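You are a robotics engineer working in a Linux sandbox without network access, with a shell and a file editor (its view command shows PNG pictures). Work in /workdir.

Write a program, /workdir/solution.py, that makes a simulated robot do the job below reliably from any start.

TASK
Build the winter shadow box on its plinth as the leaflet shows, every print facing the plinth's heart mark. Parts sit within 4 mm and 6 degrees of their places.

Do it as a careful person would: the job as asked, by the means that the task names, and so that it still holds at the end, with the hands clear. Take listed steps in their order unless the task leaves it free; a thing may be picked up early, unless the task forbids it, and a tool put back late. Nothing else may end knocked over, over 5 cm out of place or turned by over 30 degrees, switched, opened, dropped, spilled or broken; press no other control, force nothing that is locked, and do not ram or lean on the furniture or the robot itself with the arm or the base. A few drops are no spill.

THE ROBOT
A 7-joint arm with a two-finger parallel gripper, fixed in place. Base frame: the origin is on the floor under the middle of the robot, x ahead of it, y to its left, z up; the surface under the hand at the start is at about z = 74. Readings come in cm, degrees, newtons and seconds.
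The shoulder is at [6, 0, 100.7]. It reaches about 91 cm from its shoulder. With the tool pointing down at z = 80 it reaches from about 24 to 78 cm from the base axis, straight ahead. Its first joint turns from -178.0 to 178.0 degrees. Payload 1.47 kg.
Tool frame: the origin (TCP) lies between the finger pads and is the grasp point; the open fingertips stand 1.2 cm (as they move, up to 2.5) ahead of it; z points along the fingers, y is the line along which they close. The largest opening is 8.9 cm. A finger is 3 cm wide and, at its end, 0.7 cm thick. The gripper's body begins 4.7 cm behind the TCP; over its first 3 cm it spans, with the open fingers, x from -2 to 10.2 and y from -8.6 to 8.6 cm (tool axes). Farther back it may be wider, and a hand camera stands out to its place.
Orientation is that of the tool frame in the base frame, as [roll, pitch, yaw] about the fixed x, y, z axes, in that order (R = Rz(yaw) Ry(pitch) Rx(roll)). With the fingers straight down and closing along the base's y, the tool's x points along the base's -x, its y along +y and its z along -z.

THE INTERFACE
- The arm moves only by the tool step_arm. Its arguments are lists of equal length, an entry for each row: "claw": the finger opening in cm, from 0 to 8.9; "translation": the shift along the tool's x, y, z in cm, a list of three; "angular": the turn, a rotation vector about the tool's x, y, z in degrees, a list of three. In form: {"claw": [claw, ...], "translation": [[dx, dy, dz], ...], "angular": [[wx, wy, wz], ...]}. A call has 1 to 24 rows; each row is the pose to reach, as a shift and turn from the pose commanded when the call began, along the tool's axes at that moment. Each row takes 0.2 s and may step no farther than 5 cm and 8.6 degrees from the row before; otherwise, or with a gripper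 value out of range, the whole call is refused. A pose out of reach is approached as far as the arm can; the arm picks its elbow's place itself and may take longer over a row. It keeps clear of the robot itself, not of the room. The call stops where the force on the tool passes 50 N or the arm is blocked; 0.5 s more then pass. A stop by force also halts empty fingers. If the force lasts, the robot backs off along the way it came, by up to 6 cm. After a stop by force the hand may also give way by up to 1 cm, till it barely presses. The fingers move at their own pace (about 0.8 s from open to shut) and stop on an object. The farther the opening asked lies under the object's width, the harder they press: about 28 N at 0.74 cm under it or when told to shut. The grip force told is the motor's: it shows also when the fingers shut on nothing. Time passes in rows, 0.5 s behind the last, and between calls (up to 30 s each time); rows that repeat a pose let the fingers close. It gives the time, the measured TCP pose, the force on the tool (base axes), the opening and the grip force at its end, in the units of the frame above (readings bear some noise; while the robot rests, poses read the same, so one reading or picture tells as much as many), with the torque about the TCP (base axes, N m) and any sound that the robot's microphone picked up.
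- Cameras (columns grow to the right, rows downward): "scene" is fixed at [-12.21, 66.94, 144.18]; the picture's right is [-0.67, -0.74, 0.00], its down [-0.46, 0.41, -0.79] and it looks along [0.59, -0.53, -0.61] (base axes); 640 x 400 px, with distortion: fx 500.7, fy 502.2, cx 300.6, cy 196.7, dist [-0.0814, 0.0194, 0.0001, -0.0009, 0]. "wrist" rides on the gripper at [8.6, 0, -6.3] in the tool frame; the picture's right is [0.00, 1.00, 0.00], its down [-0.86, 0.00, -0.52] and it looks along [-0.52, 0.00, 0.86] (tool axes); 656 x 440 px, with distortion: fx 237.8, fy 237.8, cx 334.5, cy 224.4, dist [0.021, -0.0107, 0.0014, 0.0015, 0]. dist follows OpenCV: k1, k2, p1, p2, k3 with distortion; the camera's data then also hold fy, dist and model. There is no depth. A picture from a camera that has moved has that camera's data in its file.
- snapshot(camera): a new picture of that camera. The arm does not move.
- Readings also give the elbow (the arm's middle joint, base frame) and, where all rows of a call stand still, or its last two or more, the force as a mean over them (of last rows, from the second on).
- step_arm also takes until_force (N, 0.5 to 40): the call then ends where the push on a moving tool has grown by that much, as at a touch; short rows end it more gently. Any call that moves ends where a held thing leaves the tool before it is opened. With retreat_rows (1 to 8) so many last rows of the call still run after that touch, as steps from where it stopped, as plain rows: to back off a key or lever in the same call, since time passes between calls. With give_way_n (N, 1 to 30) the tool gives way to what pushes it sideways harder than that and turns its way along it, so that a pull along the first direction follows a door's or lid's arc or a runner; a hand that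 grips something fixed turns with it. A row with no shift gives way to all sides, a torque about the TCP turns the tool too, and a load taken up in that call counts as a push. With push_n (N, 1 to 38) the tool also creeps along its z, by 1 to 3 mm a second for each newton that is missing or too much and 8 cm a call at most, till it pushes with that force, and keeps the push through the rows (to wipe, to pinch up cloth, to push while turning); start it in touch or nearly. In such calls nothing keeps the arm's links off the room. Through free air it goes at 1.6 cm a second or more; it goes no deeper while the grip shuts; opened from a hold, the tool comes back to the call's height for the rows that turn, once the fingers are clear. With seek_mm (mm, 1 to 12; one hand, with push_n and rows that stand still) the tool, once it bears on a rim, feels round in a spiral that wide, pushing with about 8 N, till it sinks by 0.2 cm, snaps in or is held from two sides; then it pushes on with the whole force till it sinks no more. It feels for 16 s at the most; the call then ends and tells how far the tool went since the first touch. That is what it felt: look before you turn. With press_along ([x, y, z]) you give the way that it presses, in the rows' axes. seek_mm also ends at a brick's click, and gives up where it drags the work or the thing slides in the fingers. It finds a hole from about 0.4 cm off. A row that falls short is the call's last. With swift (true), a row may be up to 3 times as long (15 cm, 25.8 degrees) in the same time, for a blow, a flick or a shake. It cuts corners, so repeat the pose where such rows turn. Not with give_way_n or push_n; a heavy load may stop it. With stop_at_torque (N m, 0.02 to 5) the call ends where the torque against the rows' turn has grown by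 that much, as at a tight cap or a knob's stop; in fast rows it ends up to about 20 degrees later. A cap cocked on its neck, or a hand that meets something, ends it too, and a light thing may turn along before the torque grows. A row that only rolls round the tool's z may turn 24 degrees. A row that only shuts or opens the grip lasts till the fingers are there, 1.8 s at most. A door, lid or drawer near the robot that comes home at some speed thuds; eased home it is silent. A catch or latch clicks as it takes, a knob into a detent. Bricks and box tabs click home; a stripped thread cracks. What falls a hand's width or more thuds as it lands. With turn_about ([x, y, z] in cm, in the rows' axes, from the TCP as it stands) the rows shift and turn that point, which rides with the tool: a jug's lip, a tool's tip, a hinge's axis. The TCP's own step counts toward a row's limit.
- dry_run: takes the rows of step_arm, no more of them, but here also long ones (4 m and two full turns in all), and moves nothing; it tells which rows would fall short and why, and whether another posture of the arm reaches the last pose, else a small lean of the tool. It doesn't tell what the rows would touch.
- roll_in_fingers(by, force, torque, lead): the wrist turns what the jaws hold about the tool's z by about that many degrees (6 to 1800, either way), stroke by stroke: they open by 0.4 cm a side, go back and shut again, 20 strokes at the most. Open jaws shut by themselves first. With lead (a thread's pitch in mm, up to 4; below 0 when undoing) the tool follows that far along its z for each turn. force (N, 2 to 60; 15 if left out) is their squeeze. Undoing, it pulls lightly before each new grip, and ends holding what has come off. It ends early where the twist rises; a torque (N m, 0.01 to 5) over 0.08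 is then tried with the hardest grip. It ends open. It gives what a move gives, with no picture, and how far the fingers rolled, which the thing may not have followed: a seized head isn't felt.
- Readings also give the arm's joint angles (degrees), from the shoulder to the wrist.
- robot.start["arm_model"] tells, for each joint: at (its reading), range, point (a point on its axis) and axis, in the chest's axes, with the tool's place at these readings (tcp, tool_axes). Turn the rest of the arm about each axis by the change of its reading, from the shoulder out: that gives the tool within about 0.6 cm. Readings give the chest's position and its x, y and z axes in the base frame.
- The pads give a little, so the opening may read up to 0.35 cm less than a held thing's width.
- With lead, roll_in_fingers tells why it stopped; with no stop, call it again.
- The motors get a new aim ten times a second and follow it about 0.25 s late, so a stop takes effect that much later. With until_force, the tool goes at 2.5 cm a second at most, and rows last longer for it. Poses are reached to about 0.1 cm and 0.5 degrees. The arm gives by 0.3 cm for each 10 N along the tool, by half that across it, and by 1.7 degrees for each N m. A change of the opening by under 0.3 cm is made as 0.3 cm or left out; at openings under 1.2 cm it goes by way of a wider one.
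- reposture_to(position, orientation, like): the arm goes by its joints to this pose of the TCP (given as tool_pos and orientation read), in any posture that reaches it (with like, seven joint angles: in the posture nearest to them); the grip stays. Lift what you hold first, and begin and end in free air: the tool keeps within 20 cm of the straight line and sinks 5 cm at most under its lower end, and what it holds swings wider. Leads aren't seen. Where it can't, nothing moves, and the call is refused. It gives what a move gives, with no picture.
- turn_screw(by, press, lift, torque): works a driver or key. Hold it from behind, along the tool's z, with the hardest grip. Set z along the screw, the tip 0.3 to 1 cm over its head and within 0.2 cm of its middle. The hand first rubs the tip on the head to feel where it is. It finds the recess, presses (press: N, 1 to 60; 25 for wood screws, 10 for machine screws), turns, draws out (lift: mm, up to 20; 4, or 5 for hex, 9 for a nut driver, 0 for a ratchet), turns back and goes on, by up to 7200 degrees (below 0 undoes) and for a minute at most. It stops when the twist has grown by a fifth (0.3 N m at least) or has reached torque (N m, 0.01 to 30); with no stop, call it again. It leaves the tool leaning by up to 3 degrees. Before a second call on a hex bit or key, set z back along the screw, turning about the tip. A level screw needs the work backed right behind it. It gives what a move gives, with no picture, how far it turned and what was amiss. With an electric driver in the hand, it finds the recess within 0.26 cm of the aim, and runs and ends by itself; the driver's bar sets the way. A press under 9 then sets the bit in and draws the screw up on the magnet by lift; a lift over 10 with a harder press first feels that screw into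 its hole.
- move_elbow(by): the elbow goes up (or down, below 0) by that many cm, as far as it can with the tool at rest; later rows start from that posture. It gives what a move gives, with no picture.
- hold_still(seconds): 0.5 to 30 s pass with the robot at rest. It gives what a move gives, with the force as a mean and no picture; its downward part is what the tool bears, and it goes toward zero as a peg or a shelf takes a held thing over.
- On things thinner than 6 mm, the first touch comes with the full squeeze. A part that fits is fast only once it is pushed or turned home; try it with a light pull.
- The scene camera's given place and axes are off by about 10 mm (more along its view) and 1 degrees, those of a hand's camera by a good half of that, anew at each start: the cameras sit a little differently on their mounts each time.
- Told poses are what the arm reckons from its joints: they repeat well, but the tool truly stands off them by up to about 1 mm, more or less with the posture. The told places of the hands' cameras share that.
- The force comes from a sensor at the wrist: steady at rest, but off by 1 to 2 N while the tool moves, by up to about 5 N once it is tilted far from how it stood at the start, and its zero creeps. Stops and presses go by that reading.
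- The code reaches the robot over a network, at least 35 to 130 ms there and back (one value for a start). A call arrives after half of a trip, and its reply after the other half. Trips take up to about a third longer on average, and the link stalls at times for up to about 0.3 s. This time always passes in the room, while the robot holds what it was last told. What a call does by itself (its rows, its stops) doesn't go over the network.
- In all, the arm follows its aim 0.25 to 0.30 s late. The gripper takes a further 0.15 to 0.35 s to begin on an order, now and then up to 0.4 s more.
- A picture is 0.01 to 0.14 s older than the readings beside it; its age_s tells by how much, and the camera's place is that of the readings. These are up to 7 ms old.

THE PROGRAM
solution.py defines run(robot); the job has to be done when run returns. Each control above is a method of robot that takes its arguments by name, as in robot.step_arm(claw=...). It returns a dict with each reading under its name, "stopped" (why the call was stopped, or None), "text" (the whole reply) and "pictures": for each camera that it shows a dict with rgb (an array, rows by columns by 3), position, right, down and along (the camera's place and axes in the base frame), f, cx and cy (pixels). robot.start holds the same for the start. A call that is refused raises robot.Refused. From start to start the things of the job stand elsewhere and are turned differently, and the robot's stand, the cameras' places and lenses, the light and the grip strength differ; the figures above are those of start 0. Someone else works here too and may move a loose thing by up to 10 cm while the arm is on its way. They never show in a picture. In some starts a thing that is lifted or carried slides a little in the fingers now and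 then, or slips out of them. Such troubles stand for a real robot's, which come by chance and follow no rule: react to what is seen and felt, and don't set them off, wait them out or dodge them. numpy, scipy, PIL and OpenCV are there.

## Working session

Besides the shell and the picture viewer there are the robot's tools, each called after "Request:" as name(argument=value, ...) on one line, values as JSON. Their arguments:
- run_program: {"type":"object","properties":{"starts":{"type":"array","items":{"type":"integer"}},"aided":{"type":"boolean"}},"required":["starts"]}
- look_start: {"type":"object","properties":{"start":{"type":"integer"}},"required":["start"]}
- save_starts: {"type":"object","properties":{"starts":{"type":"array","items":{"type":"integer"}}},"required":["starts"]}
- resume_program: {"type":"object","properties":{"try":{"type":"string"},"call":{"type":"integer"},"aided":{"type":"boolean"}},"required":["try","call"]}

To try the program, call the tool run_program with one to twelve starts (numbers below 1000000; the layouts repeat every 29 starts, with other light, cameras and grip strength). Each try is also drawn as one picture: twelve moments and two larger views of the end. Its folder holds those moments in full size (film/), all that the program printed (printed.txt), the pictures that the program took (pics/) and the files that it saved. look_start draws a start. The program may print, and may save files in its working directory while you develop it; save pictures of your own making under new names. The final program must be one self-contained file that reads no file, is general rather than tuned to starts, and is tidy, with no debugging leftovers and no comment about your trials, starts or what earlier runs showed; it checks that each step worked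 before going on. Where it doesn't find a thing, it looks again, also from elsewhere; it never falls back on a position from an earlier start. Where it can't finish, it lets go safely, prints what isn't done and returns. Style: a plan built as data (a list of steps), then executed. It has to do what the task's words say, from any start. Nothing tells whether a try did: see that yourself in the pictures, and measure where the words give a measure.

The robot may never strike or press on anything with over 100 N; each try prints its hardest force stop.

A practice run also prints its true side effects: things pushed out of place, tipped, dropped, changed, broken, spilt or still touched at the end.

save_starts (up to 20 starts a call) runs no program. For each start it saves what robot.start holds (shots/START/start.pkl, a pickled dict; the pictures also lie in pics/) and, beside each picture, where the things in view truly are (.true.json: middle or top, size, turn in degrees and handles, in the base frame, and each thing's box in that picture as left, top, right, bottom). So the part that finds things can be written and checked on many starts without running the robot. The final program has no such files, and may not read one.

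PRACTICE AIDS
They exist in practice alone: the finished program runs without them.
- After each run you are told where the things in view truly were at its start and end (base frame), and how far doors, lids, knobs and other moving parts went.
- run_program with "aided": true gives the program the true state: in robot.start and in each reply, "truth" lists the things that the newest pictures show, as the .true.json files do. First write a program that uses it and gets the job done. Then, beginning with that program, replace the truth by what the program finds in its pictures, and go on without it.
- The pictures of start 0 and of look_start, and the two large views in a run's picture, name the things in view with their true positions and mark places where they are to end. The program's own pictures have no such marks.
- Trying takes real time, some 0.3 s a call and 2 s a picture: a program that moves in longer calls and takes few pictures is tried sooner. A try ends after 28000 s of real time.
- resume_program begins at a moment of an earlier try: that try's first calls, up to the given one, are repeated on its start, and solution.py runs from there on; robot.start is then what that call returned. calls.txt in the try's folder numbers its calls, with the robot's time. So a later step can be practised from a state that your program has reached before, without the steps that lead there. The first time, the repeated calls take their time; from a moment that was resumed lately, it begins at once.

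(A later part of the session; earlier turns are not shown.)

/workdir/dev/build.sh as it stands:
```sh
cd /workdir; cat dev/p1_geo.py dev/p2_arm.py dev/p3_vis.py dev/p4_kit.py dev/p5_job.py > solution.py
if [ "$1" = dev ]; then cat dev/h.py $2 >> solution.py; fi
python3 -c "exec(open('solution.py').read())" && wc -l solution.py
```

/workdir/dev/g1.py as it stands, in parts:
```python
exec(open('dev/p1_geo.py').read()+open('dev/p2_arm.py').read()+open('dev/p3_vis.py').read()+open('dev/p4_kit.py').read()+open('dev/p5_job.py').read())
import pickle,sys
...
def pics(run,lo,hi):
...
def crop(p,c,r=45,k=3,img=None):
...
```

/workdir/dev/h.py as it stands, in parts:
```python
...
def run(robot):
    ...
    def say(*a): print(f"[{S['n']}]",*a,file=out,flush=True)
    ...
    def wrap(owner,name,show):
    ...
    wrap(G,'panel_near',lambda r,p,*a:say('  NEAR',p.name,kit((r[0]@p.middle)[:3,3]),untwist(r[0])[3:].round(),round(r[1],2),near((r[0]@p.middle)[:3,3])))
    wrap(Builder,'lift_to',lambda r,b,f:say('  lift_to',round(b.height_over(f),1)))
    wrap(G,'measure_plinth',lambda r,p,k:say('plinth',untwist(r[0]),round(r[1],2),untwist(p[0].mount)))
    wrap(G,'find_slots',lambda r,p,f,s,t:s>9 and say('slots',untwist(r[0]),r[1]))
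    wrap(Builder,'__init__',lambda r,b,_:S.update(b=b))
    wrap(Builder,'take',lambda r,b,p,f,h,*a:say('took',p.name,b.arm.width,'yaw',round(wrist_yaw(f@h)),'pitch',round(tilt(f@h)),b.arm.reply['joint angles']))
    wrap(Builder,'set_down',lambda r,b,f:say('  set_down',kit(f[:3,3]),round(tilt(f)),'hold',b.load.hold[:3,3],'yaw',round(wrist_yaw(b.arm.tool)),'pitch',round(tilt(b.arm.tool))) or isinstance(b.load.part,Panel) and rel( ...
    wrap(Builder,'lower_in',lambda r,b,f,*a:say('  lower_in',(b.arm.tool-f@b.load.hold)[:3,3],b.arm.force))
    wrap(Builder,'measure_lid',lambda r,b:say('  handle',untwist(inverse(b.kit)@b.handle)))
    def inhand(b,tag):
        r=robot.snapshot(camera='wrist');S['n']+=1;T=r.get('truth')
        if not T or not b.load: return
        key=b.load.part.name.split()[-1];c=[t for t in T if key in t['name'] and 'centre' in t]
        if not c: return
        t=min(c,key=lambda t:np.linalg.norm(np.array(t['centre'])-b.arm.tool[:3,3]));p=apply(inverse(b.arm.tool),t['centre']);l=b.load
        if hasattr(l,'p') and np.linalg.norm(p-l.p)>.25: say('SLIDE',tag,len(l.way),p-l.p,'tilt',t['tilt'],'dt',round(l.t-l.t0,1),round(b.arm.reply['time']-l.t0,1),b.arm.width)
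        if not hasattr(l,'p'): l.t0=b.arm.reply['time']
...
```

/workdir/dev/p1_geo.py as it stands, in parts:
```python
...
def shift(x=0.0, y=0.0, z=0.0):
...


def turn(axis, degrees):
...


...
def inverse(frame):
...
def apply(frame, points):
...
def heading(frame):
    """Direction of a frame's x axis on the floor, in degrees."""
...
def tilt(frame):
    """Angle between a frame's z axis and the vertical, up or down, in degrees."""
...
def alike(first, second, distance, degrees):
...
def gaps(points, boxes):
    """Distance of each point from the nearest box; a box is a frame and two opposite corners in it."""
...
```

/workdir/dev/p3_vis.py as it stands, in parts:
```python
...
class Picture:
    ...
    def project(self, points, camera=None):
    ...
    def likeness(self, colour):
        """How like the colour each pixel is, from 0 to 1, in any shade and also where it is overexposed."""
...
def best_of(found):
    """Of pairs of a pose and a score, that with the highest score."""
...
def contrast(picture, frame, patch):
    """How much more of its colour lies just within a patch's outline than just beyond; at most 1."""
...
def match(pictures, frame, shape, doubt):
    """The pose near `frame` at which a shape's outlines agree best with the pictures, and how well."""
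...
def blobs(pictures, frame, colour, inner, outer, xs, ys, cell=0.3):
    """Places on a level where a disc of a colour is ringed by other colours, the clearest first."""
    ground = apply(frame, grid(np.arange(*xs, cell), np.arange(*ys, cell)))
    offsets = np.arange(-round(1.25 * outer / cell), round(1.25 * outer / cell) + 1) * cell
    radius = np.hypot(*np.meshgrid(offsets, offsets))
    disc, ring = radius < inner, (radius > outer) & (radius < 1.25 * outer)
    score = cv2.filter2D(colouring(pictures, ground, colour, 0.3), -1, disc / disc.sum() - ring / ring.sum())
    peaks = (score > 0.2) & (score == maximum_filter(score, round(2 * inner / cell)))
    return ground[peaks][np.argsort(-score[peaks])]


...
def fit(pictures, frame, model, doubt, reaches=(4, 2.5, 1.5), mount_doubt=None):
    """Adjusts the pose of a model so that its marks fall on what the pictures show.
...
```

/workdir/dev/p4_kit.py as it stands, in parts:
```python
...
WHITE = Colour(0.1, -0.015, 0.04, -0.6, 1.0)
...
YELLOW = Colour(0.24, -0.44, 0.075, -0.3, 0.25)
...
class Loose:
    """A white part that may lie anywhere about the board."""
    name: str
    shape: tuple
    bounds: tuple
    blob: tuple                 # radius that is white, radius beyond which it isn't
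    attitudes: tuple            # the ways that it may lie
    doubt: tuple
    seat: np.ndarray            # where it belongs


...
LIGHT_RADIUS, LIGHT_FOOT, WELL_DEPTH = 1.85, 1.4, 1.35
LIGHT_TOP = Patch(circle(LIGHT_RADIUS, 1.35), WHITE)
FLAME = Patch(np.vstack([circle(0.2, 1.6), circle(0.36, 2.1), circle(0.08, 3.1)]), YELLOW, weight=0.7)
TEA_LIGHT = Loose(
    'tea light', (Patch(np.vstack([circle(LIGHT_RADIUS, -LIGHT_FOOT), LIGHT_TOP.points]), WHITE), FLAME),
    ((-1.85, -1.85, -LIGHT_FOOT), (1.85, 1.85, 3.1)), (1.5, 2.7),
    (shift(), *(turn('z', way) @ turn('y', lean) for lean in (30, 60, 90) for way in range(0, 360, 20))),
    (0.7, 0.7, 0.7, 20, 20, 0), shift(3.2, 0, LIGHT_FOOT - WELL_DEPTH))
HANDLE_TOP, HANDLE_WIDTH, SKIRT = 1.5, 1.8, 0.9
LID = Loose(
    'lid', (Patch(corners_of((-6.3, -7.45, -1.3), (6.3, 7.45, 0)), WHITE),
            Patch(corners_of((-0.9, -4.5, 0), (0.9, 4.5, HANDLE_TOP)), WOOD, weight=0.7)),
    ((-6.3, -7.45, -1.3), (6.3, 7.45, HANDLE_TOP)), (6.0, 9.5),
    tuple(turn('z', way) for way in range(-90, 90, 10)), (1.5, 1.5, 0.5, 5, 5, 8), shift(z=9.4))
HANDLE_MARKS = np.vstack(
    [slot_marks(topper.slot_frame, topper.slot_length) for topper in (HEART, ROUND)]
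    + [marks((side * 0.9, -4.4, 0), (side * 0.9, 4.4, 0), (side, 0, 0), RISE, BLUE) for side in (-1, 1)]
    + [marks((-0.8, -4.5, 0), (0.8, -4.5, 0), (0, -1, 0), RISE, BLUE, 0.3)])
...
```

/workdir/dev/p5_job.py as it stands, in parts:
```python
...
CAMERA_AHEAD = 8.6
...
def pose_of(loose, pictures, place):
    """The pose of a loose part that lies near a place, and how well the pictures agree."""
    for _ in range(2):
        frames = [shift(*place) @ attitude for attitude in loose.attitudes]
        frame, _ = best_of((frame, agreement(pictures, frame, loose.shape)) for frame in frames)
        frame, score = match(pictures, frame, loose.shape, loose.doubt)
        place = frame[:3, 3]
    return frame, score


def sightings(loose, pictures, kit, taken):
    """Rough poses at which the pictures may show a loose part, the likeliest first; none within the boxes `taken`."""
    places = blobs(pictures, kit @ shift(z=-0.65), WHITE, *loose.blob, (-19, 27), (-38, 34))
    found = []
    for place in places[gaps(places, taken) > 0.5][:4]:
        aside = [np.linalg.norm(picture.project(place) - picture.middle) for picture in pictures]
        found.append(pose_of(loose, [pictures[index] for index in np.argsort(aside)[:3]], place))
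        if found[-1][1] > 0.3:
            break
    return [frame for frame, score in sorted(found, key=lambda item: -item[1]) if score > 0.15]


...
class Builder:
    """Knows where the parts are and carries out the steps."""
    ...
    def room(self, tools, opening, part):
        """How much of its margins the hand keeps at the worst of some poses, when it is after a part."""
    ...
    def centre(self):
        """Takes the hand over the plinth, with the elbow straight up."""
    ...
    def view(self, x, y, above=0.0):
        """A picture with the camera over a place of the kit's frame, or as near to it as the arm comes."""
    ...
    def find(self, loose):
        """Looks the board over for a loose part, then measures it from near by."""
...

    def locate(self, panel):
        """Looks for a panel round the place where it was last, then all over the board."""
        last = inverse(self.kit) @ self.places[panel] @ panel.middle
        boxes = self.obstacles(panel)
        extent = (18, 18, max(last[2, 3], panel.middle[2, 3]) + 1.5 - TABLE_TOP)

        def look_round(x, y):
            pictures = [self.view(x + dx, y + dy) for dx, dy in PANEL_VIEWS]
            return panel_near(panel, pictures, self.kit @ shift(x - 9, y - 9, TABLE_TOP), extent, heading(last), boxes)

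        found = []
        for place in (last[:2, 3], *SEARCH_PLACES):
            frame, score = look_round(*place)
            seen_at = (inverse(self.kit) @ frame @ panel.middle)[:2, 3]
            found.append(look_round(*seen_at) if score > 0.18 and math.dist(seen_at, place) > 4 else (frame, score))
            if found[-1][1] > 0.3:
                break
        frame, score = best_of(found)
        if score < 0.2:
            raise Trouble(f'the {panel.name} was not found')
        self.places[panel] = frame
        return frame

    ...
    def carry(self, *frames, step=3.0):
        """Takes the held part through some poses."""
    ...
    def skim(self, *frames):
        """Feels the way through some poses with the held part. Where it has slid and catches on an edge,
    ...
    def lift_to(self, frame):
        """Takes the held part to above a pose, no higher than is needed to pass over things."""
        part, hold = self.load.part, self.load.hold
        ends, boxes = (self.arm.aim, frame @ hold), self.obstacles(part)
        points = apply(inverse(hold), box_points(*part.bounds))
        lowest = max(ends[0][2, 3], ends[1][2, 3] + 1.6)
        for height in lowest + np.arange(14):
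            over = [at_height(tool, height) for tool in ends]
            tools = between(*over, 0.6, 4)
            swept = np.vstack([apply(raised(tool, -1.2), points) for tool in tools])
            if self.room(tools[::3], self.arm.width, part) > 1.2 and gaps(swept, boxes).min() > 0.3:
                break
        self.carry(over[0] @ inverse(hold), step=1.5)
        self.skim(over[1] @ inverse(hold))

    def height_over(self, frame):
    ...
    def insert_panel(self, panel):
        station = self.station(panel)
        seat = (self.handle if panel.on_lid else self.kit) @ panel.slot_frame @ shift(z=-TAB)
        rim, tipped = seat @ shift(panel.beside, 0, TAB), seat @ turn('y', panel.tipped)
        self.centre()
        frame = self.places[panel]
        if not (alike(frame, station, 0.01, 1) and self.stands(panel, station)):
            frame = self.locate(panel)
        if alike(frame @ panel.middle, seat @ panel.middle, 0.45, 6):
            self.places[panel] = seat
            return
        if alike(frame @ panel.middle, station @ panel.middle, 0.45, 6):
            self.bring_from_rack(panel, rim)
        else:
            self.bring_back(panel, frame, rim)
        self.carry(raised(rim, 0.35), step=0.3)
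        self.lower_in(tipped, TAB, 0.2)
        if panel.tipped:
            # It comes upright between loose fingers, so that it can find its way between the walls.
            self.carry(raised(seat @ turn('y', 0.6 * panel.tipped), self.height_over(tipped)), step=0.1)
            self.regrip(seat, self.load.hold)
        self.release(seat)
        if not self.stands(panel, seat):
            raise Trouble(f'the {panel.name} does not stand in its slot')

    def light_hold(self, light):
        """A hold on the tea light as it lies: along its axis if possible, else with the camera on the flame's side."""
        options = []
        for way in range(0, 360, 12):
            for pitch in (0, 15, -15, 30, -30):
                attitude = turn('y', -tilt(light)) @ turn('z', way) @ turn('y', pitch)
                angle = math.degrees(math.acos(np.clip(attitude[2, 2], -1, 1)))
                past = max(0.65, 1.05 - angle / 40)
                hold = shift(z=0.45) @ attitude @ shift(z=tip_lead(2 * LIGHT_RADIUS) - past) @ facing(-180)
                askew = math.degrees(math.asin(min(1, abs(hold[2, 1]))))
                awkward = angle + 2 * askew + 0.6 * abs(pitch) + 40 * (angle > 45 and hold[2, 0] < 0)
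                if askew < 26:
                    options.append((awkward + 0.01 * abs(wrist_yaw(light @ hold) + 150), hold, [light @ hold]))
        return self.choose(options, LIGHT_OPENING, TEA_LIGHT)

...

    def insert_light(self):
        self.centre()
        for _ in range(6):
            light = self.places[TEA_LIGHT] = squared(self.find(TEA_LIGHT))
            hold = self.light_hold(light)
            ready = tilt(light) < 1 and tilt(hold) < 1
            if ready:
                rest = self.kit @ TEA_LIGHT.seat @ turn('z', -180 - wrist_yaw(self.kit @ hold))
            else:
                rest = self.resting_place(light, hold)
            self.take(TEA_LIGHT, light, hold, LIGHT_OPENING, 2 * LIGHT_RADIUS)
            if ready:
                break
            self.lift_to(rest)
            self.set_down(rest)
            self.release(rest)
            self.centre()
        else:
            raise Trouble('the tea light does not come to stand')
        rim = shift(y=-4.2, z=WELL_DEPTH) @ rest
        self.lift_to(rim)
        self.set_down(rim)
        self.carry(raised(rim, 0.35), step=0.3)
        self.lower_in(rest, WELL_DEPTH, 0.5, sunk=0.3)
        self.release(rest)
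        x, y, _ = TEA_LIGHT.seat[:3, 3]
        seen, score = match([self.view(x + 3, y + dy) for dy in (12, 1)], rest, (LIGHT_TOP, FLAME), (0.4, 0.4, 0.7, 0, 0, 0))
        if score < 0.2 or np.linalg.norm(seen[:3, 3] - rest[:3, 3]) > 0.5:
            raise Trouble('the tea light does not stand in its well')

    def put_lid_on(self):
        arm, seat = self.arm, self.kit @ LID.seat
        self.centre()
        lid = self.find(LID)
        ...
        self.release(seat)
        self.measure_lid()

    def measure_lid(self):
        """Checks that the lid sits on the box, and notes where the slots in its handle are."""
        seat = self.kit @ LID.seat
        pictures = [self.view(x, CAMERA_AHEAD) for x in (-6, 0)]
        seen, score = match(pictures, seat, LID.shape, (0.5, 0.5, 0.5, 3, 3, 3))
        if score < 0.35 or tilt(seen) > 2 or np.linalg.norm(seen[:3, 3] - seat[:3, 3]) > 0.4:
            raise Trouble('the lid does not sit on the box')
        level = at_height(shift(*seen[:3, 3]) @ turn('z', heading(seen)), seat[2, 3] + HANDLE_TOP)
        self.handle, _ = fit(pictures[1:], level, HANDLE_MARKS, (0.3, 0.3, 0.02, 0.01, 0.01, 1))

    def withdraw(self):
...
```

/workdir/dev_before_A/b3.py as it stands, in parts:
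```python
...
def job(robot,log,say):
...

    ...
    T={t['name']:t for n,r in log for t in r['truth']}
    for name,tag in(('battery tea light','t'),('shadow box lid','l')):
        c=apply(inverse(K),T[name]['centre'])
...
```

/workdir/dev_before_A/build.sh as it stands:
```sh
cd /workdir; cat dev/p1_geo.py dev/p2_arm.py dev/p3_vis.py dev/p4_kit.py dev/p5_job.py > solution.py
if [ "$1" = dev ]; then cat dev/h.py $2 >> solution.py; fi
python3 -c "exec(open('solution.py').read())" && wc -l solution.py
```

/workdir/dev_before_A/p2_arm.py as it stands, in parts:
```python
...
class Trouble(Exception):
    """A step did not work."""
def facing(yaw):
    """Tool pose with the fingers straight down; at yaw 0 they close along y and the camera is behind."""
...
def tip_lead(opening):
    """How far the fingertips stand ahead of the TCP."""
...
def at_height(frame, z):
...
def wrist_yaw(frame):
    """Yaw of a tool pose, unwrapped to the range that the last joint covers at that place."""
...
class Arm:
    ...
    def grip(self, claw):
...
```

```bash
cd /workdir; for s in 218 221; do echo "#### $s"; sed -n '/== set the tea/,/== set the night/p' runs/030_start$s/out.txt | grep -v 'pose lid' | sed 's/  */ /g;s/battery tea light//' | cut -c1-150; done
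```

```text
#### 218
[112] == set the tea light in its well 224.4
[124] pose tea light 3 [21.98 -6.77 -1.25] 80.1 2 0.41 |  [22.47 -6.8 -1.29] tilt 90 yaw 90.0
[130] pose tea light 3 [21.83 -6.76 -1.19] 84.8 1 0.55 |  [22.47 -6.8 -1.29] tilt 90 yaw 90.0
[135] match [0.12 0. 0. 0. 0. 0. ] 0.42 |  [22.47 -6.8 -1.29] tilt 90 yaw 90.0
[138] took tea light 3.73 yaw 1 pitch 0 [16.9, 27.1, -0.8, 109.6, 0.8, 43.4, -165.4]
[141] lift_to 3.5
[144] set_down [13. 2.5 -0.03] 85 hold [-1.65 0. 0.6 ] yaw -90 pitch 0
[159] pose tea light 3 [13.03 2.65 -0.08] 89.5 -96 0.38 |  [12.98 1.71 -0.19] tilt 90 yaw -1.0
[165] pose tea light 3 [13.06 2.66 -0.01] 89.9 85 0.4 |  [12.98 1.71 -0.19] tilt 90 yaw -1.0
[171] match [-0.06 0.01 -0. 0. 0. 0. ] 0.44 |  [12.98 1.71 -0.19] tilt 90 yaw -1.0
[174] took tea light 3.67 yaw -91 pitch 15 [24.9, 15.6, 1.4, 127.4, 24.7, 32.6, -83.8]
[177] lift_to 2.6
[179] set_down [13. -5. -0.15] 90 hold [-1.77 0. 0.01] yaw -90 pitch 15
[194] pose tea light 3 [12.95 -5.03 -0.08] 89.1 85 0.36 |  [12.87 -5.89 -0.19] tilt 90 yaw 0.0
[200] pose tea light 3 [12.96 -5.04 -0.02] 90.0 85 0.41 |  [12.87 -5.89 -0.19] tilt 90 yaw 0.0
[204] match [-0.01 -0. 0. 0. 0. 0. ] 0.45 |  [12.87 -5.89 -0.19] tilt 90 yaw 0.0
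[207] took tea light 3.67 yaw -90 pitch 15 [35.3, 17.8, -7.9, 121.4, -14.5, 48.9, -52.6]
[212] lift_to 2.4
[214] set_down [13. -5. 0.1] 28 hold [-2.07 0. 1.63] yaw -210 pitch 47
[229] pose tea light 3 [14.6 -7.64 -0.09] 86.0 -36 0.48 |  [13.77 -7.19 -0.19] tilt 90 yaw -123.0
[235] pose tea light 3 [14.57 -7.59 0.05] 88.1 -36 0.61 |  [13.77 -7.19 -0.19] tilt 90 yaw -123.0
[242] match [ 0.08 0.01 -0. 0. 0. 0. ] 0.68 |  [13.77 -7.19 -0.19] tilt 90 yaw -123.0
[245] took tea light 4.12 yaw -45 pitch 15 [29.8, 11.2, -7.1, 133.5, -24.2, 31.9, -92.0]
[250] lift_to 2.4
[252] set_down [13. 0. 0.1] 28 hold [-1.71 -0.09 1.03] yaw -161 pitch 45
[267] pose tea light 3 [12.12 -0.14 -0.63] 1.8 0 0.5 |  [12.07 -0.19 0.21] tilt 0 yaw 74.0
[273] pose tea light 3 [12.13 -0.19 -0.64] 1.4 0 0.61 |  [12.07 -0.19 0.21] tilt 0 yaw 74.0
[276] match [-0.13 0.01 0. 0. 0. 0. ] 0.6 |  [12.07 -0.19 0.21] tilt 0 yaw 74.0
[279] took tea light 3.73 yaw -156 pitch 0 [34.7, 15.5, -7.5, 126.6, 3.5, 38.0, 0.8]
[280] STOP step_arm stopped in row 6: the held thing left the tool; the commanded pose is now the measured one [12.18 -0.19 10.85] [-0.4, -0.9, -0.3] 
[280] TROUBLE carry the arm stopped: stopped in row 6: the held thing left the tool; the commanded pose is now the measured one
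[281] let_go False [12.18 -0.19 10.85] |  [12.27 -0.09 0.21] tilt 0 yaw 70.0
[295] pose tea light 3 [12.31 -0.1 -0.63] 2.5 0 0.46 |  [12.27 -0.09 0.21] tilt 0 yaw 70.0
[301] pose tea light 3 [12.3 -0.1 -0.6] 1.8 0 0.56 |  [12.27 -0.09 0.21] tilt 0 yaw 70.0
[304] match [-0.08 -0.03 0. 0. 0. 0. ] 0.58 |  [12.27 -0.09 0.21] tilt 0 yaw 70.0
[307] took tea light 3.67 yaw -156 pitch 0 [36.2, 16.0, -8.9, 125.9, 3.5, 38.4, 1.0]
[310] lift_to 7.6
[314] set_down [ 3.19 -4.2 1.4 ] 0 hold [ 0. -0. 1.78] yaw -180 pitch 0
[317] lower_in [ 0. -0.01 0.64] [-0.1 -1. 0.3]
[324] match [-0.08 -0.03 -0.04 0. 0. 0. ] 0.67 |  [ 3.07 -0.08 0.81] tilt 0 yaw 45.0
[324] == set the night sky in its slot 596.0
#### 221
[112] == set the tea light in its well 221.8
[124] pose tea light 3 [22.11 0.69 -1.05] 82.6 0 0.41 |  [22.76 0.49 -1.18] tilt 90 yaw -90.0
[130] pose tea light 3 [22.07 0.65 -1.09] 84.8 1 0.54 |  [22.76 0.49 -1.18] tilt 90 yaw -90.0
[135] match [ 0.21 -0.01 0. 0. 0. 0. ] 0.44 |  [22.76 0.49 -1.18] tilt 90 yaw -90.0
[138] took tea light 3.73 yaw 2 pitch 0 [19.5, 31.7, 4.4, 102.2, -2.8, 46.2, -156.7]
[141] lift_to 4.6
[144] set_down [13. 2.5 -0.03] 85 hold [-1.71 0. 0.61] yaw -90 pitch 0
[159] pose tea light 3 [13.09 2.68 0.01] 89.6 -95 0.3 |  [13.07 1.63 -0.08] tilt 90 yaw -180.0
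[159] pose tea light 3 [27.31 9.01 -0.54] 62.6 0 0.08 |  [13.07 1.63 -0.08] tilt 90 yaw -180.0
[159] pose tea light 3 [27.05 1.08 -0.71] 60.3 -40 0.05 |  [13.07 1.63 -0.08] tilt 90 yaw -180.0
[159] pose tea light 3 [27.02 18.57 -0.85] 87.1 99 0.04 | night sky panel [15.54 19.32 3.52] tilt 0 yaw -90.0
[165] pose tea light 3 [13.09 2.64 0.04] 89.2 -85 0.38 |  [13.07 1.63 -0.08] tilt 90 yaw -180.0
[171] match [ 0.07 -0.02 0. 0. 0. 0. ] 0.41 |  [13.07 1.63 -0.08] tilt 90 yaw -180.0
[174] took tea light 3.67 yaw -89 pitch 15 [23.9, 16.0, 2.4, 126.9, 24.1, 32.9, -84.1]
[177] lift_to 2.5
[179] set_down [13. -5. -0.13] 89 hold [-1.81 0. 0.03] yaw -90 pitch 15
[194] pose tea light 3 [13.06 -4.89 -0.02] 89.7 95 0.34 |  [12.94 -5.87 -0.08] tilt 90 yaw 180.0
[200] pose tea light 3 [13.02 -4.91 -0.01] 89.9 -85 0.38 |  [12.94 -5.87 -0.08] tilt 90 yaw 180.0
[204] match [ 0.04 0.01 -0. 0. 0. 0. ] 0.43 |  [12.94 -5.87 -0.08] tilt 90 yaw 180.0
[207] took tea light 3.73 yaw -90 pitch 15 [36.1, 18.1, -8.5, 121.3, -14.2, 48.6, -52.4]
[212] lift_to 2.4
[214] set_down [13. -5. 0.1] 28 hold [-2.04 0. 1.58] yaw -210 pitch 47
[229] pose tea light 3 [15.73 -6.48 -0.04] 89.4 -35 0.45 |  [14.84 -6.17 -0.08] tilt 90 yaw 60.0
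[235] pose tea light 3 [15.72 -6.48 -0.06] 88.0 -35 0.36 |  [14.84 -6.17 -0.08] tilt 90 yaw 60.0
[239] match [-0.01 -0. 0. 0. 0. 0. ] 0.32 |  [14.84 -6.17 -0.08] tilt 90 yaw 60.0
[242] took tea light 3.67 yaw -210 pitch 15 [33.6, 13.3, -12.1, 132.5, -20.5, 26.8, 70.1]
[246] lift_to 4.5
[249] set_down [13. -5. -0.1] 88 hold [-1.76 0. 0.06] yaw -90 pitch 15
[264] pose tea light 3 [13.2 -5.01 0.01] 89.7 -84 0.33 |  [13.14 -5.97 -0.08] tilt 90 yaw -180.0
[270] pose tea light 3 [13.17 -5.02 0.05] 89.3 -85 0.38 |  [13.14 -5.97 -0.08] tilt 90 yaw -180.0
[274] match [0.05 0.03 0. 0. 0. 0. ] 0.43 |  [13.14 -5.97 -0.08] tilt 90 yaw -180.0
[277] took tea light 3.73 yaw -89 pitch 30 [41.0, 25.4, -8.0, 112.0, -24.3, 62.1, -42.1]
[283] lift_to 5.4
[286] set_down [13. -7.5 -0.17] 15 hold [-1.82 0. 2.58] yaw -210 pitch 45
[301] pose tea light 3 [16.03 -8.83 -0.03] 87.5 -24 0.44 |  [15.13 -8.47 -0.08] tilt 90 yaw 61.0
[307] pose tea light 3 [16. -8.85 0.06] 85.9 -24 0.58 |  [15.13 -8.47 -0.08] tilt 90 yaw 61.0
[311] match [0.15 0.02 0. 0. 0. 0. ] 0.64 |  [15.13 -8.47 -0.08] tilt 90 yaw 61.0
[314] took tea light 4.39 yaw -52 pitch 15 [33.2, 13.8, -12.2, 130.1, -20.6, 33.9, -89.8]
[317] lift_to 2.6
[319] set_down [13. -7.5 -0.05] 86 hold [-1.8 -0.18 0.99] yaw -114 pitch 15
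[325] let_go False [ 0.02 0.04 18.05] | snowy hills panel [ 0.56 -0.12 2.32] tilt 0 yaw -90.0
[339] pose tea light 3 [12.96 -7.37 0.01] 89.4 -96 0.44 |  [12.93 -6.57 -0.08] tilt 90 yaw -2.0
[345] pose tea light 3 [12.92 -7.38 0.2 ] 83.3 -96 0.57 |  [12.93 -6.57 -0.08] tilt 90 yaw -2.0
[349] match [0.27 0.03 0. 0. 0. 0. ] 0.62 |  [12.93 -6.57 -0.08] tilt 90 yaw -2.0
[352] took tea light 3.73 yaw -92 pitch 30 [38.5, 23.5, -8.0, 114.5, -24.6, 61.7, -41.3]
[357] lift_to 5.6
[360] set_down [13. -7.5 -0.17] 15 hold [-1.47 0. 1.79] yaw -210 pitch 38
[375] pose tea light 3 [12.68 -7.24 -0.49] 3.1 0 0.41 |  [12.53 -7.26 0.32] tilt 0 yaw -93.0
[381] pose tea light 3 [12.63 -7.25 -0.59] 2.1 0 0.56 |  [12.53 -7.26 0.32] tilt 0 yaw -93.0
[384] match [-0.02 0.03 0. 0. 0. 0. ] 0.68 |  [12.53 -7.26 0.32] tilt 0 yaw -93.0
[387] took tea light 3.67 yaw -48 pitch 0 [31.3, 12.3, -12.0, 131.5, 4.1, 36.5, -116.0]
[391] lift_to 7.6
[395] set_down [ 3.18 -4.2 1.4 ] 0 hold [-0. -0. 2.08] yaw -180 pitch 0
[398] lower_in [-0.03 -0.02 0.44] [0.3 0.8 0.8]
[405] match [-0.06 0.03 -0.01 0. 0. 0. ] 0.61 |  [ 3.16 -0.03 0.92] tilt 0 yaw 135.0
[405] == set the night sky in its slot 766.4
```

```bash
cd /workdir && cat > dev/g2.py <<'E'
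exec(open('dev/g1.py').read())
rows=[]
for run,lo,hi in (('030_start218',160,165),('030_start218',195,200),('030_start221',230,235),('030_start221',265,270),('030_start221',340,345)):
    P,K=pics(run,lo,hi);t=[t for p in P for t in p.T if 'tea' in t['name']][0]
    f,s=pose_of(TEA_LIGHT,P,np.array(t['centre']))
    print(run,lo,apply(inverse(K),t['centre']),'est',apply(inverse(K),f[:3,3]),f[:3,2],round(s,2),[[round(contrast(p,f,pa),2) for pa in TEA_LIGHT.shape] for p in P])
    rows.append(np.hstack([crop(p,t['centre'],36,2) for p in P]+[crop(p,t['centre'],36,2,img=np.dstack([p.likeness(YELLOW)*255,p.likeness(WHITE)*128,p.likeness(WHITE)*128])) for p in P]))
cv2.imwrite('v/g2.png',np.vstack(rows)[...,::-1].clip(0,255).astype(np.uint8))
E
python3 dev/g2.py
```

```text
030_start218 160 [12.98  1.71 -0.19] est [13.06  2.6  -0.04] [-0.02 -1.   -0.  ] 0.5 [[np.float64(0.62), np.float64(0.47)], [np.float64(0.67), np.float64(0.32)], [np.float64(0.69), np.float64(0.01)]]
030_start218 195 [12.87 -5.89 -0.19] est [12.96 -5.03 -0.01] [-0.  1.  0.] 0.41 [[np.float64(0.68), np.float64(-0.0)], [np.float64(0.71), np.float64(-0.0)], [np.float64(0.69), np.float64(0.0)]]
030_start221 230 [14.84 -6.17 -0.08] est [15.71 -6.48 -0.04] [ 0.86 -0.5   0.04] 0.36 [[np.float64(0.61), np.float64(-0.01)], [np.float64(0.62), np.float64(-0.0)], [np.float64(0.6), np.float64(-0.01)]]
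030_start221 265 [13.14 -5.97 -0.08] est [13.18 -5.08  0.01] [-0.   -1.    0.01] 0.46 [[np.float64(0.6), np.float64(0.43)], [np.float64(0.66), np.float64(0.26)], [np.float64(0.62), np.float64(0.0)]]
030_start221 340 [12.93 -6.57 -0.08] est [12.92 -7.38  0.19] [ 0.04  0.99 -0.12] 0.57 [[np.float64(0.62), np.float64(0.59)], [np.float64(0.61), np.float64(0.55)], [np.float64(0.54), np.float64(0.47)]]
```

View /workdir/v/g2.png

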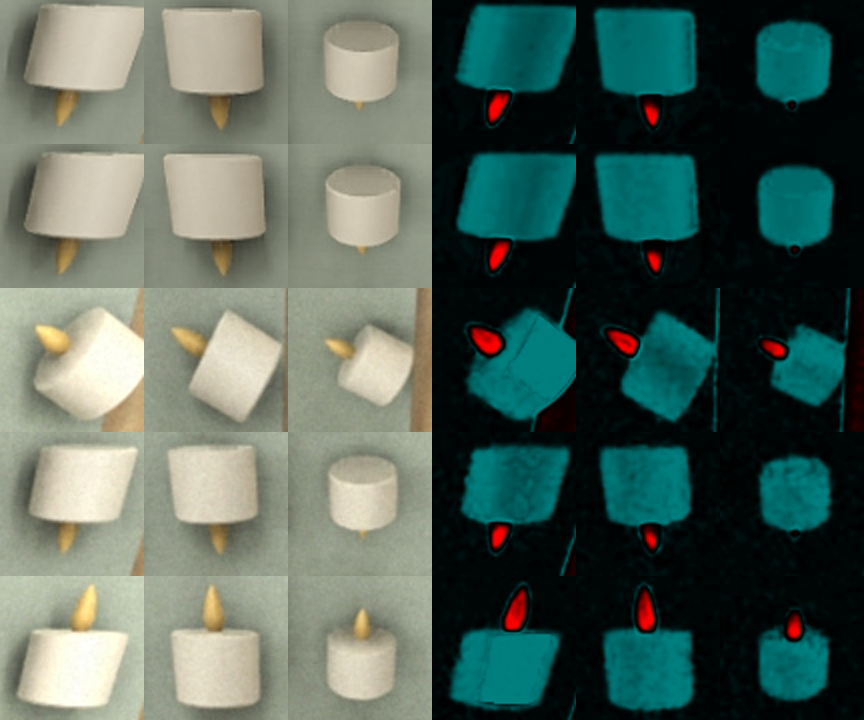

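```bash
cd /workdir && python3 - <<'E'
p='dev/p5_job.py';s=open(p).read()
def rep(a,b):
    global s
    assert s.count(a)==1,(a,s.count(a));s=s.replace(a,b)
rep('''        place = frame[:3, 3]
    return frame, score
''','''        place = frame[:3, 3]
    end_for_end = match(pictures, frame @ turn('x', 180), loose.shape, loose.doubt) if tilt(frame) > 45 else (frame, 0)
    return best_of([(frame, score), end_for_end])
''')
open(p,'w').write(s)
E
cat > dev/g4.py <<'E'
exec(open('dev/g1.py').read())
import re
for run in ('030_start218','030_start221','029_start189','029_start192'):
  for l in open(f'runs/{run}/out.txt'):
    if 'pose tea' in l and 'tilt 90' in l and 'battery' in l:
        n=int(l[1:].split(']')[0]);P,K=pics(run,n-5,n)
        if len(P)!=3: continue
        t=[t for p in P for t in p.T if 'tea' in t['name']]
        if not t: continue
        t=t[0];c=np.array(t['centre']);c0=apply(K,np.array(l.split('[')[2].split(']')[0].split(),float))
        if np.linalg.norm(c-c0)>2: continue
        f,s=pose_of(TEA_LIGHT,P,c0+np.random.normal(0,.15,3));print(run,n,'along',round((c-f[:3,3])@f[:3,2],2),round(s,2))
E
python3 dev/g4.py
```

```text
030_start218 124 along 0.49 0.3
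030_start218 130 along 0.62 0.54
030_start218 159 along 0.99 0.28
030_start218 165 along 0.9 0.5
030_start218 194 along 0.85 0.37
030_start218 200 along 0.81 0.51
030_start218 229 along 0.87 0.41
030_start218 235 along 0.91 0.6
030_start221 124 along 0.62 0.26
030_start221 130 along 0.68 0.53
030_start221 159 along 1.01 0.32
030_start221 165 along 0.95 0.47
030_start221 194 along 0.96 0.38
030_start221 200 along 0.91 0.46
030_start221 229 along 0.83 0.39
030_start221 235 along 0.92 0.57
030_start221 264 along 0.94 0.38
030_start221 270 along 0.89 0.47
030_start221 301 along 0.92 0.5
030_start221 307 along 0.95 0.57
030_start221 339 along 0.76 0.41
030_start221 345 along 0.8 0.58
029_start189 142 along 0.65 0.33
029_start189 148 along 0.64 0.52
029_start189 176 along 0.81 0.33
029_start189 182 along 0.87 0.49
029_start189 209 along 0.86 0.37
029_start189 215 along 0.88 0.55
029_start192 127 along 0.59 0.26
029_start192 133 along 0.72 0.53
029_start192 161 along 0.76 0.3
029_start192 167 along 0.79 0.51
029_start192 196 along 0.92 0.39
029_start192 202 along 0.95 0.48
029_start192 231 along 0.95 0.41
029_start192 237 along 1.01 0.6
```

```bash
cd /workdir && python3 - <<'E'
p='dev/p5_job.py';s=open(p).read()
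def rep(a,b):
    global s
    assert s.count(a)==1,(a,s.count(a));s=s.replace(a,b)
rep('''    places = blobs(pictures, kit @ shift(z=-0.65), WHITE, *loose.blob, (-19, 27), (-38, 34))
    found = []
    for place in places[gaps(places, taken) > 0.5][:4]:
        aside = [np.linalg.norm(picture.project(place) - picture.middle) for picture in pictures]
        found.append(pose_of(loose, [pictures[index] for index in np.argsort(aside)[:3]], place))
        if found[-1][1] > 0.3:
            break
''','''    spots = [spot for level in loose.levels
             for spot in blobs(pictures, kit @ shift(z=level), WHITE, *loose.blob, (-19, 27), (-38, 34))
             if gaps(spot[0][None], taken)[0] > 0.5]
    found = []
    for place, _ in sorted(spots, key=lambda spot: -spot[1])[:6]:
        aside = [np.linalg.norm(picture.project(place) - picture.middle) for picture in pictures]
        found.append(pose_of(loose, [pictures[index] for index in np.argsort(aside)[:3]], place))
        if found[-1][1] > 0.3:
            break
''')
rep('''            if self.room(tools[::3], self.arm.width, part) > 1.2 and gaps(swept, boxes).min() > 0.3:
                break
        self.carry(over[0] @ inverse(hold), step=1.5)
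        self.skim(over[1] @ inverse(hold))
''','''            needed = np.clip(0.9 * self.room(over, self.arm.width, part), 0.55, 1.2)
            if self.room(tools[::2], self.arm.width, part) > needed and gaps(swept, boxes).min() > 0.3:
                break
        self.carry(over[0] @ inverse(hold), step=1.5)
        (self.carry if part is LID else self.skim)(over[1] @ inverse(hold))
''')
rep('''        for way in range(0, 360, 12):
            for pitch in (0, 15, -15, 30, -30):
                attitude = turn('y', -tilt(light)) @ turn('z', way) @ turn('y', pitch)
                angle = math.degrees(math.acos(np.clip(attitude[2, 2], -1, 1)))
                past = max(0.65, 1.05 - angle / 40)
                hold = shift(z=0.45) @ attitude @ shift(z=tip_lead(2 * LIGHT_RADIUS) - past) @ facing(-180)
                askew = math.degrees(math.asin(min(1, abs(hold[2, 1]))))
                awkward = angle + 2 * askew + 0.6 * abs(pitch) + 40 * (angle > 45 and hold[2, 0] < 0)
                if askew < 26:
                    options.append((awkward + 0.01 * abs(wrist_yaw(light @ hold) + 150), hold, [light @ hold]))
''','''        for way, pitch, higher in product(range(0, 360, 12), (0, 15, -15, 30, -30), (0, 0.8)):
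            attitude = turn('y', -tilt(light)) @ turn('z', way) @ turn('y', pitch)
            angle = math.degrees(math.acos(np.clip(attitude[2, 2], -1, 1)))
            past = max(0.65, 1.05 - angle / 40)
            hold = shift(z=0.45 + higher) @ attitude @ shift(z=tip_lead(2 * LIGHT_RADIUS) - past) @ facing(-180)
            askew = math.degrees(math.asin(min(1, abs(hold[2, 1]))))
            awkward = angle + 2 * askew + 0.6 * abs(pitch) + 40 * (angle > 45 and hold[2, 0] < 0) + 60 * higher
            if askew < 26 and (angle < 45 or not higher):
                options.append((awkward + 0.01 * abs(wrist_yaw(light @ hold) + 150), hold, [light @ hold]))
''')
rep('''    def insert_light(self):
        self.centre()
''','''    def insert_light(self):
        self.centre()
        if self.left_over_seat(TEA_LIGHT) and self.light_is_in():
            return
''')
rep('''        x, y, _ = TEA_LIGHT.seat[:3, 3]
        seen, score = match([self.view(x + 3, y + dy) for dy in (12, 1)], rest, (LIGHT_TOP, FLAME), (0.4, 0.4, 0.7, 0, 0, 0))
        if score < 0.2 or np.linalg.norm(seen[:3, 3] - rest[:3, 3]) > 0.5:
            raise Trouble('the tea light does not stand in its well')
''','''        if not self.light_is_in():
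            raise Trouble('the tea light does not stand in its well')
''')
rep('''        self.centre()
        lid = self.find(LID)
''','''        self.centre()
        if self.left_over_seat(LID) and self.lid_is_on():
            return
        lid = self.find(LID)
''')
rep('''        self.measure_lid()

    def measure_lid(self):
        """Checks that the lid sits on the box, and notes where the slots in its handle are."""
        seat = self.kit @ LID.seat
        pictures = [self.view(x, CAMERA_AHEAD) for x in (-6, 0)]
        seen, score = match(pictures, seat, LID.shape, (0.5, 0.5, 0.5, 3, 3, 3))
        if score < 0.35 or tilt(seen) > 2 or np.linalg.norm(seen[:3, 3] - seat[:3, 3]) > 0.4:
            raise Trouble('the lid does not sit on the box')
        level = at_height(shift(*seen[:3, 3]) @ turn('z', heading(seen)), seat[2, 3] + HANDLE_TOP)
        self.handle, _ = fit(pictures[1:], level, HANDLE_MARKS, (0.3, 0.3, 0.02, 0.01, 0.01, 1))
''','''        if not self.lid_is_on():
            raise Trouble('the lid does not sit on the box')
''')
rep('''    def locate(self, panel):
''','''    def left_over_seat(self, loose):
        """Whether a loose part left the hand over the place where it belongs."""
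        return loose in self.places and math.dist(self.places[loose][:2, 3], (self.kit @ loose.seat)[:2, 3]) < 2

    def light_is_in(self):
        """Whether the tea light stands in its well."""
        seat = self.places[TEA_LIGHT] = self.kit @ TEA_LIGHT.seat
        x, y, _ = TEA_LIGHT.seat[:3, 3]
        pictures = [self.view(x + 3, y + dy) for dy in (12, 1)]
        seen, score = match(pictures, seat, (LIGHT_TOP, FLAME), (0.4, 0.4, 0.7, 0, 0, 0))
        return score > 0.3 and np.linalg.norm(seen[:3, 3] - seat[:3, 3]) < 0.4

    def lid_is_on(self):
        """Whether the lid sits on the box; notes where the slots in its handle are."""
        seat = self.places[LID] = self.kit @ LID.seat
        pictures = [self.view(x, CAMERA_AHEAD) for x in (-6, 0)]
        seen, score = match(pictures, seat, LID.shape, (0.5, 0.5, 0.5, 3, 3, 3))
        level = at_height(shift(*seen[:3, 3]) @ turn('z', heading(seen)), seat[2, 3] + HANDLE_TOP)
        self.handle, _ = fit(pictures[1:], level, HANDLE_MARKS, (0.3, 0.3, 0.02, 0.01, 0.01, 1))
        return score > 0.35 and tilt(seen) < 2 and alike(seen, seat, 0.4, 4)

    def locate(self, panel):
''')
open(p,'w').write(s)
p='dev/p3_vis.py';s=open(p).read()
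rep('''    """Places on a level where a disc of a colour is ringed by other colours, the clearest first."""''','''    """Places on a level where a disc of a colour is ringed by other colours, and how clearly."""''')
rep("    return ground[peaks][np.argsort(-score[peaks])]","    return zip(ground[peaks], score[peaks])")
open(p,'w').write(s)
p='dev/p4_kit.py';s=open(p).read()
rep("    attitudes: tuple            # the ways","    levels: tuple               # the heights at which it may lie\n    attitudes: tuple            # the ways")
rep("(1.5, 2.7),\n","(1.5, 2.7), (-0.65, 1.4),\n")
rep("(6.0, 9.5),\n","(6.0, 9.5), (-0.65, 10.0),\n")
open(p,'w').write(s)
p='dev/h.py';s=open(p).read()
rep("wrap(Builder,'measure_lid',lambda r,b:say('  handle',","wrap(Builder,'lid_is_on',lambda r,b:say('  handle',r,")
open(p,'w').write(s)
E
cat dev/x_slip.py; grep -h -B1 '== set the night' runs/0{25,29,30}_*/out.txt | grep match | sed 's/  */ /g' | awk -F'[][]' '{split($4,a," ");print sqrt(a[1]^2+a[2]^2+a[3]^2),$5}' | cut -c1-16 | sort -n | tail -4;  grep -h -B1 'handle' runs/0{25,29,30}_*/out.txt | grep match | sed 's/  */ /g' | awk -F'[][]' '{split($4,a," ");print sqrt(a[1]^2+a[2]^2+a[3]^2),a[4],a[5],a[6],$5}' | cut -c1-36 | sort -n | tail -4
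```

```text
def hook(say,S,robot):
    "deliberate slips: opens the fingers briefly at a random row while a panel is skimmed (once per panel)"
    import os
    rng=np.random.default_rng(int(abs(robot.start['pictures']['wrist']['position'][0])*1e4)%99991)
    done=set();left={}
    _f=Arm.follow
    def follow(a,poses,**o):
        b=S['b'];l=b.load
        if l and S.get('skim') and isinstance(l.part,Panel) and l.part not in done:
            n=left.setdefault(l.part,int(rng.integers(3,{'left':170,'right':120,'window':125,'night':90}.get(l.part.name.split()[0],65))))
            if n<len(poses):
                done.add(l.part);r=_f(a,poses[:n],**o) if n else None
                if r: return r
                out=rng.random()<OUT;say('SLIP',l.part.name,'out' if out else 'slide',apply(inverse(b.kit),(a.aim@inverse(l.hold))[:3,3]))
                a.grip(1.0)
                if out:
                    a.grip(1.0);a.grip(1.0);up=a.aim;a.move(at_height(up,(up@inverse(l.hold))[2,3]*0+up[2,3]+5),step=1);a.grip(0);a.tool=a.aim=a.tool;return 'the held thing left the tool'
                a.grip(0);poses=poses[n:]
            else: left[l.part]-=len(poses)
        return _f(a,poses,**o)
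    Arm.follow=follow
OUT=.6
0.139284  0.59 |
0.140357  0.57 |
0.148661  0.63 |
0.203224  0.61 |
0.126886 0.2 -0.03 -0.1  0.7 | shado
0.130384 0.25 -0.15 0.08  0.71 | sha
0.134536 -0.02 0.01 0.1  0.72 | shad
0.136382 0.05 -0.13 0.01  0.71 | sha
```

```bash
cd /workdir && cat > dev/x_loose.py <<'E'
def hook(say,S,robot):
    "test only: lets the tea light and the lid go on purpose over their places, once each"
    rng=np.random.default_rng(int(abs(robot.start['pictures']['wrist']['position'][0])*1e4)%99991)
    done=set();_l=Builder.lower_in
    def lower_in(b,seat,depth,*a,**k):
        l=b.load
        if isinstance(l.part,Loose) and l.part not in done:
            done.add(l.part);r=rng.choice([0,.5,1.2,3.]);h=depth+rng.uniform(.5,2)
            off=(0,-r,h) if l.part is TEA_LIGHT else (rng.uniform(-.3,.3)*r,-r,h)
            b.carry(shift(*off)@seat@turn('z',0 if l.part is TEA_LIGHT else 3*r),step=.5);say('SLIP',l.part.name,off)
            c=b.arm.claw;b.arm.grip(b.arm.width+.8);b.arm.grip(b.arm.claw);b.arm.width=0
            raise Trouble('let go on purpose')
        return _l(b,seat,depth,*a,**k)
    Builder.lower_in=lower_in
E
bash dev/build.sh dev dev/x_loose.py
```

```text
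1360 solution.py
```

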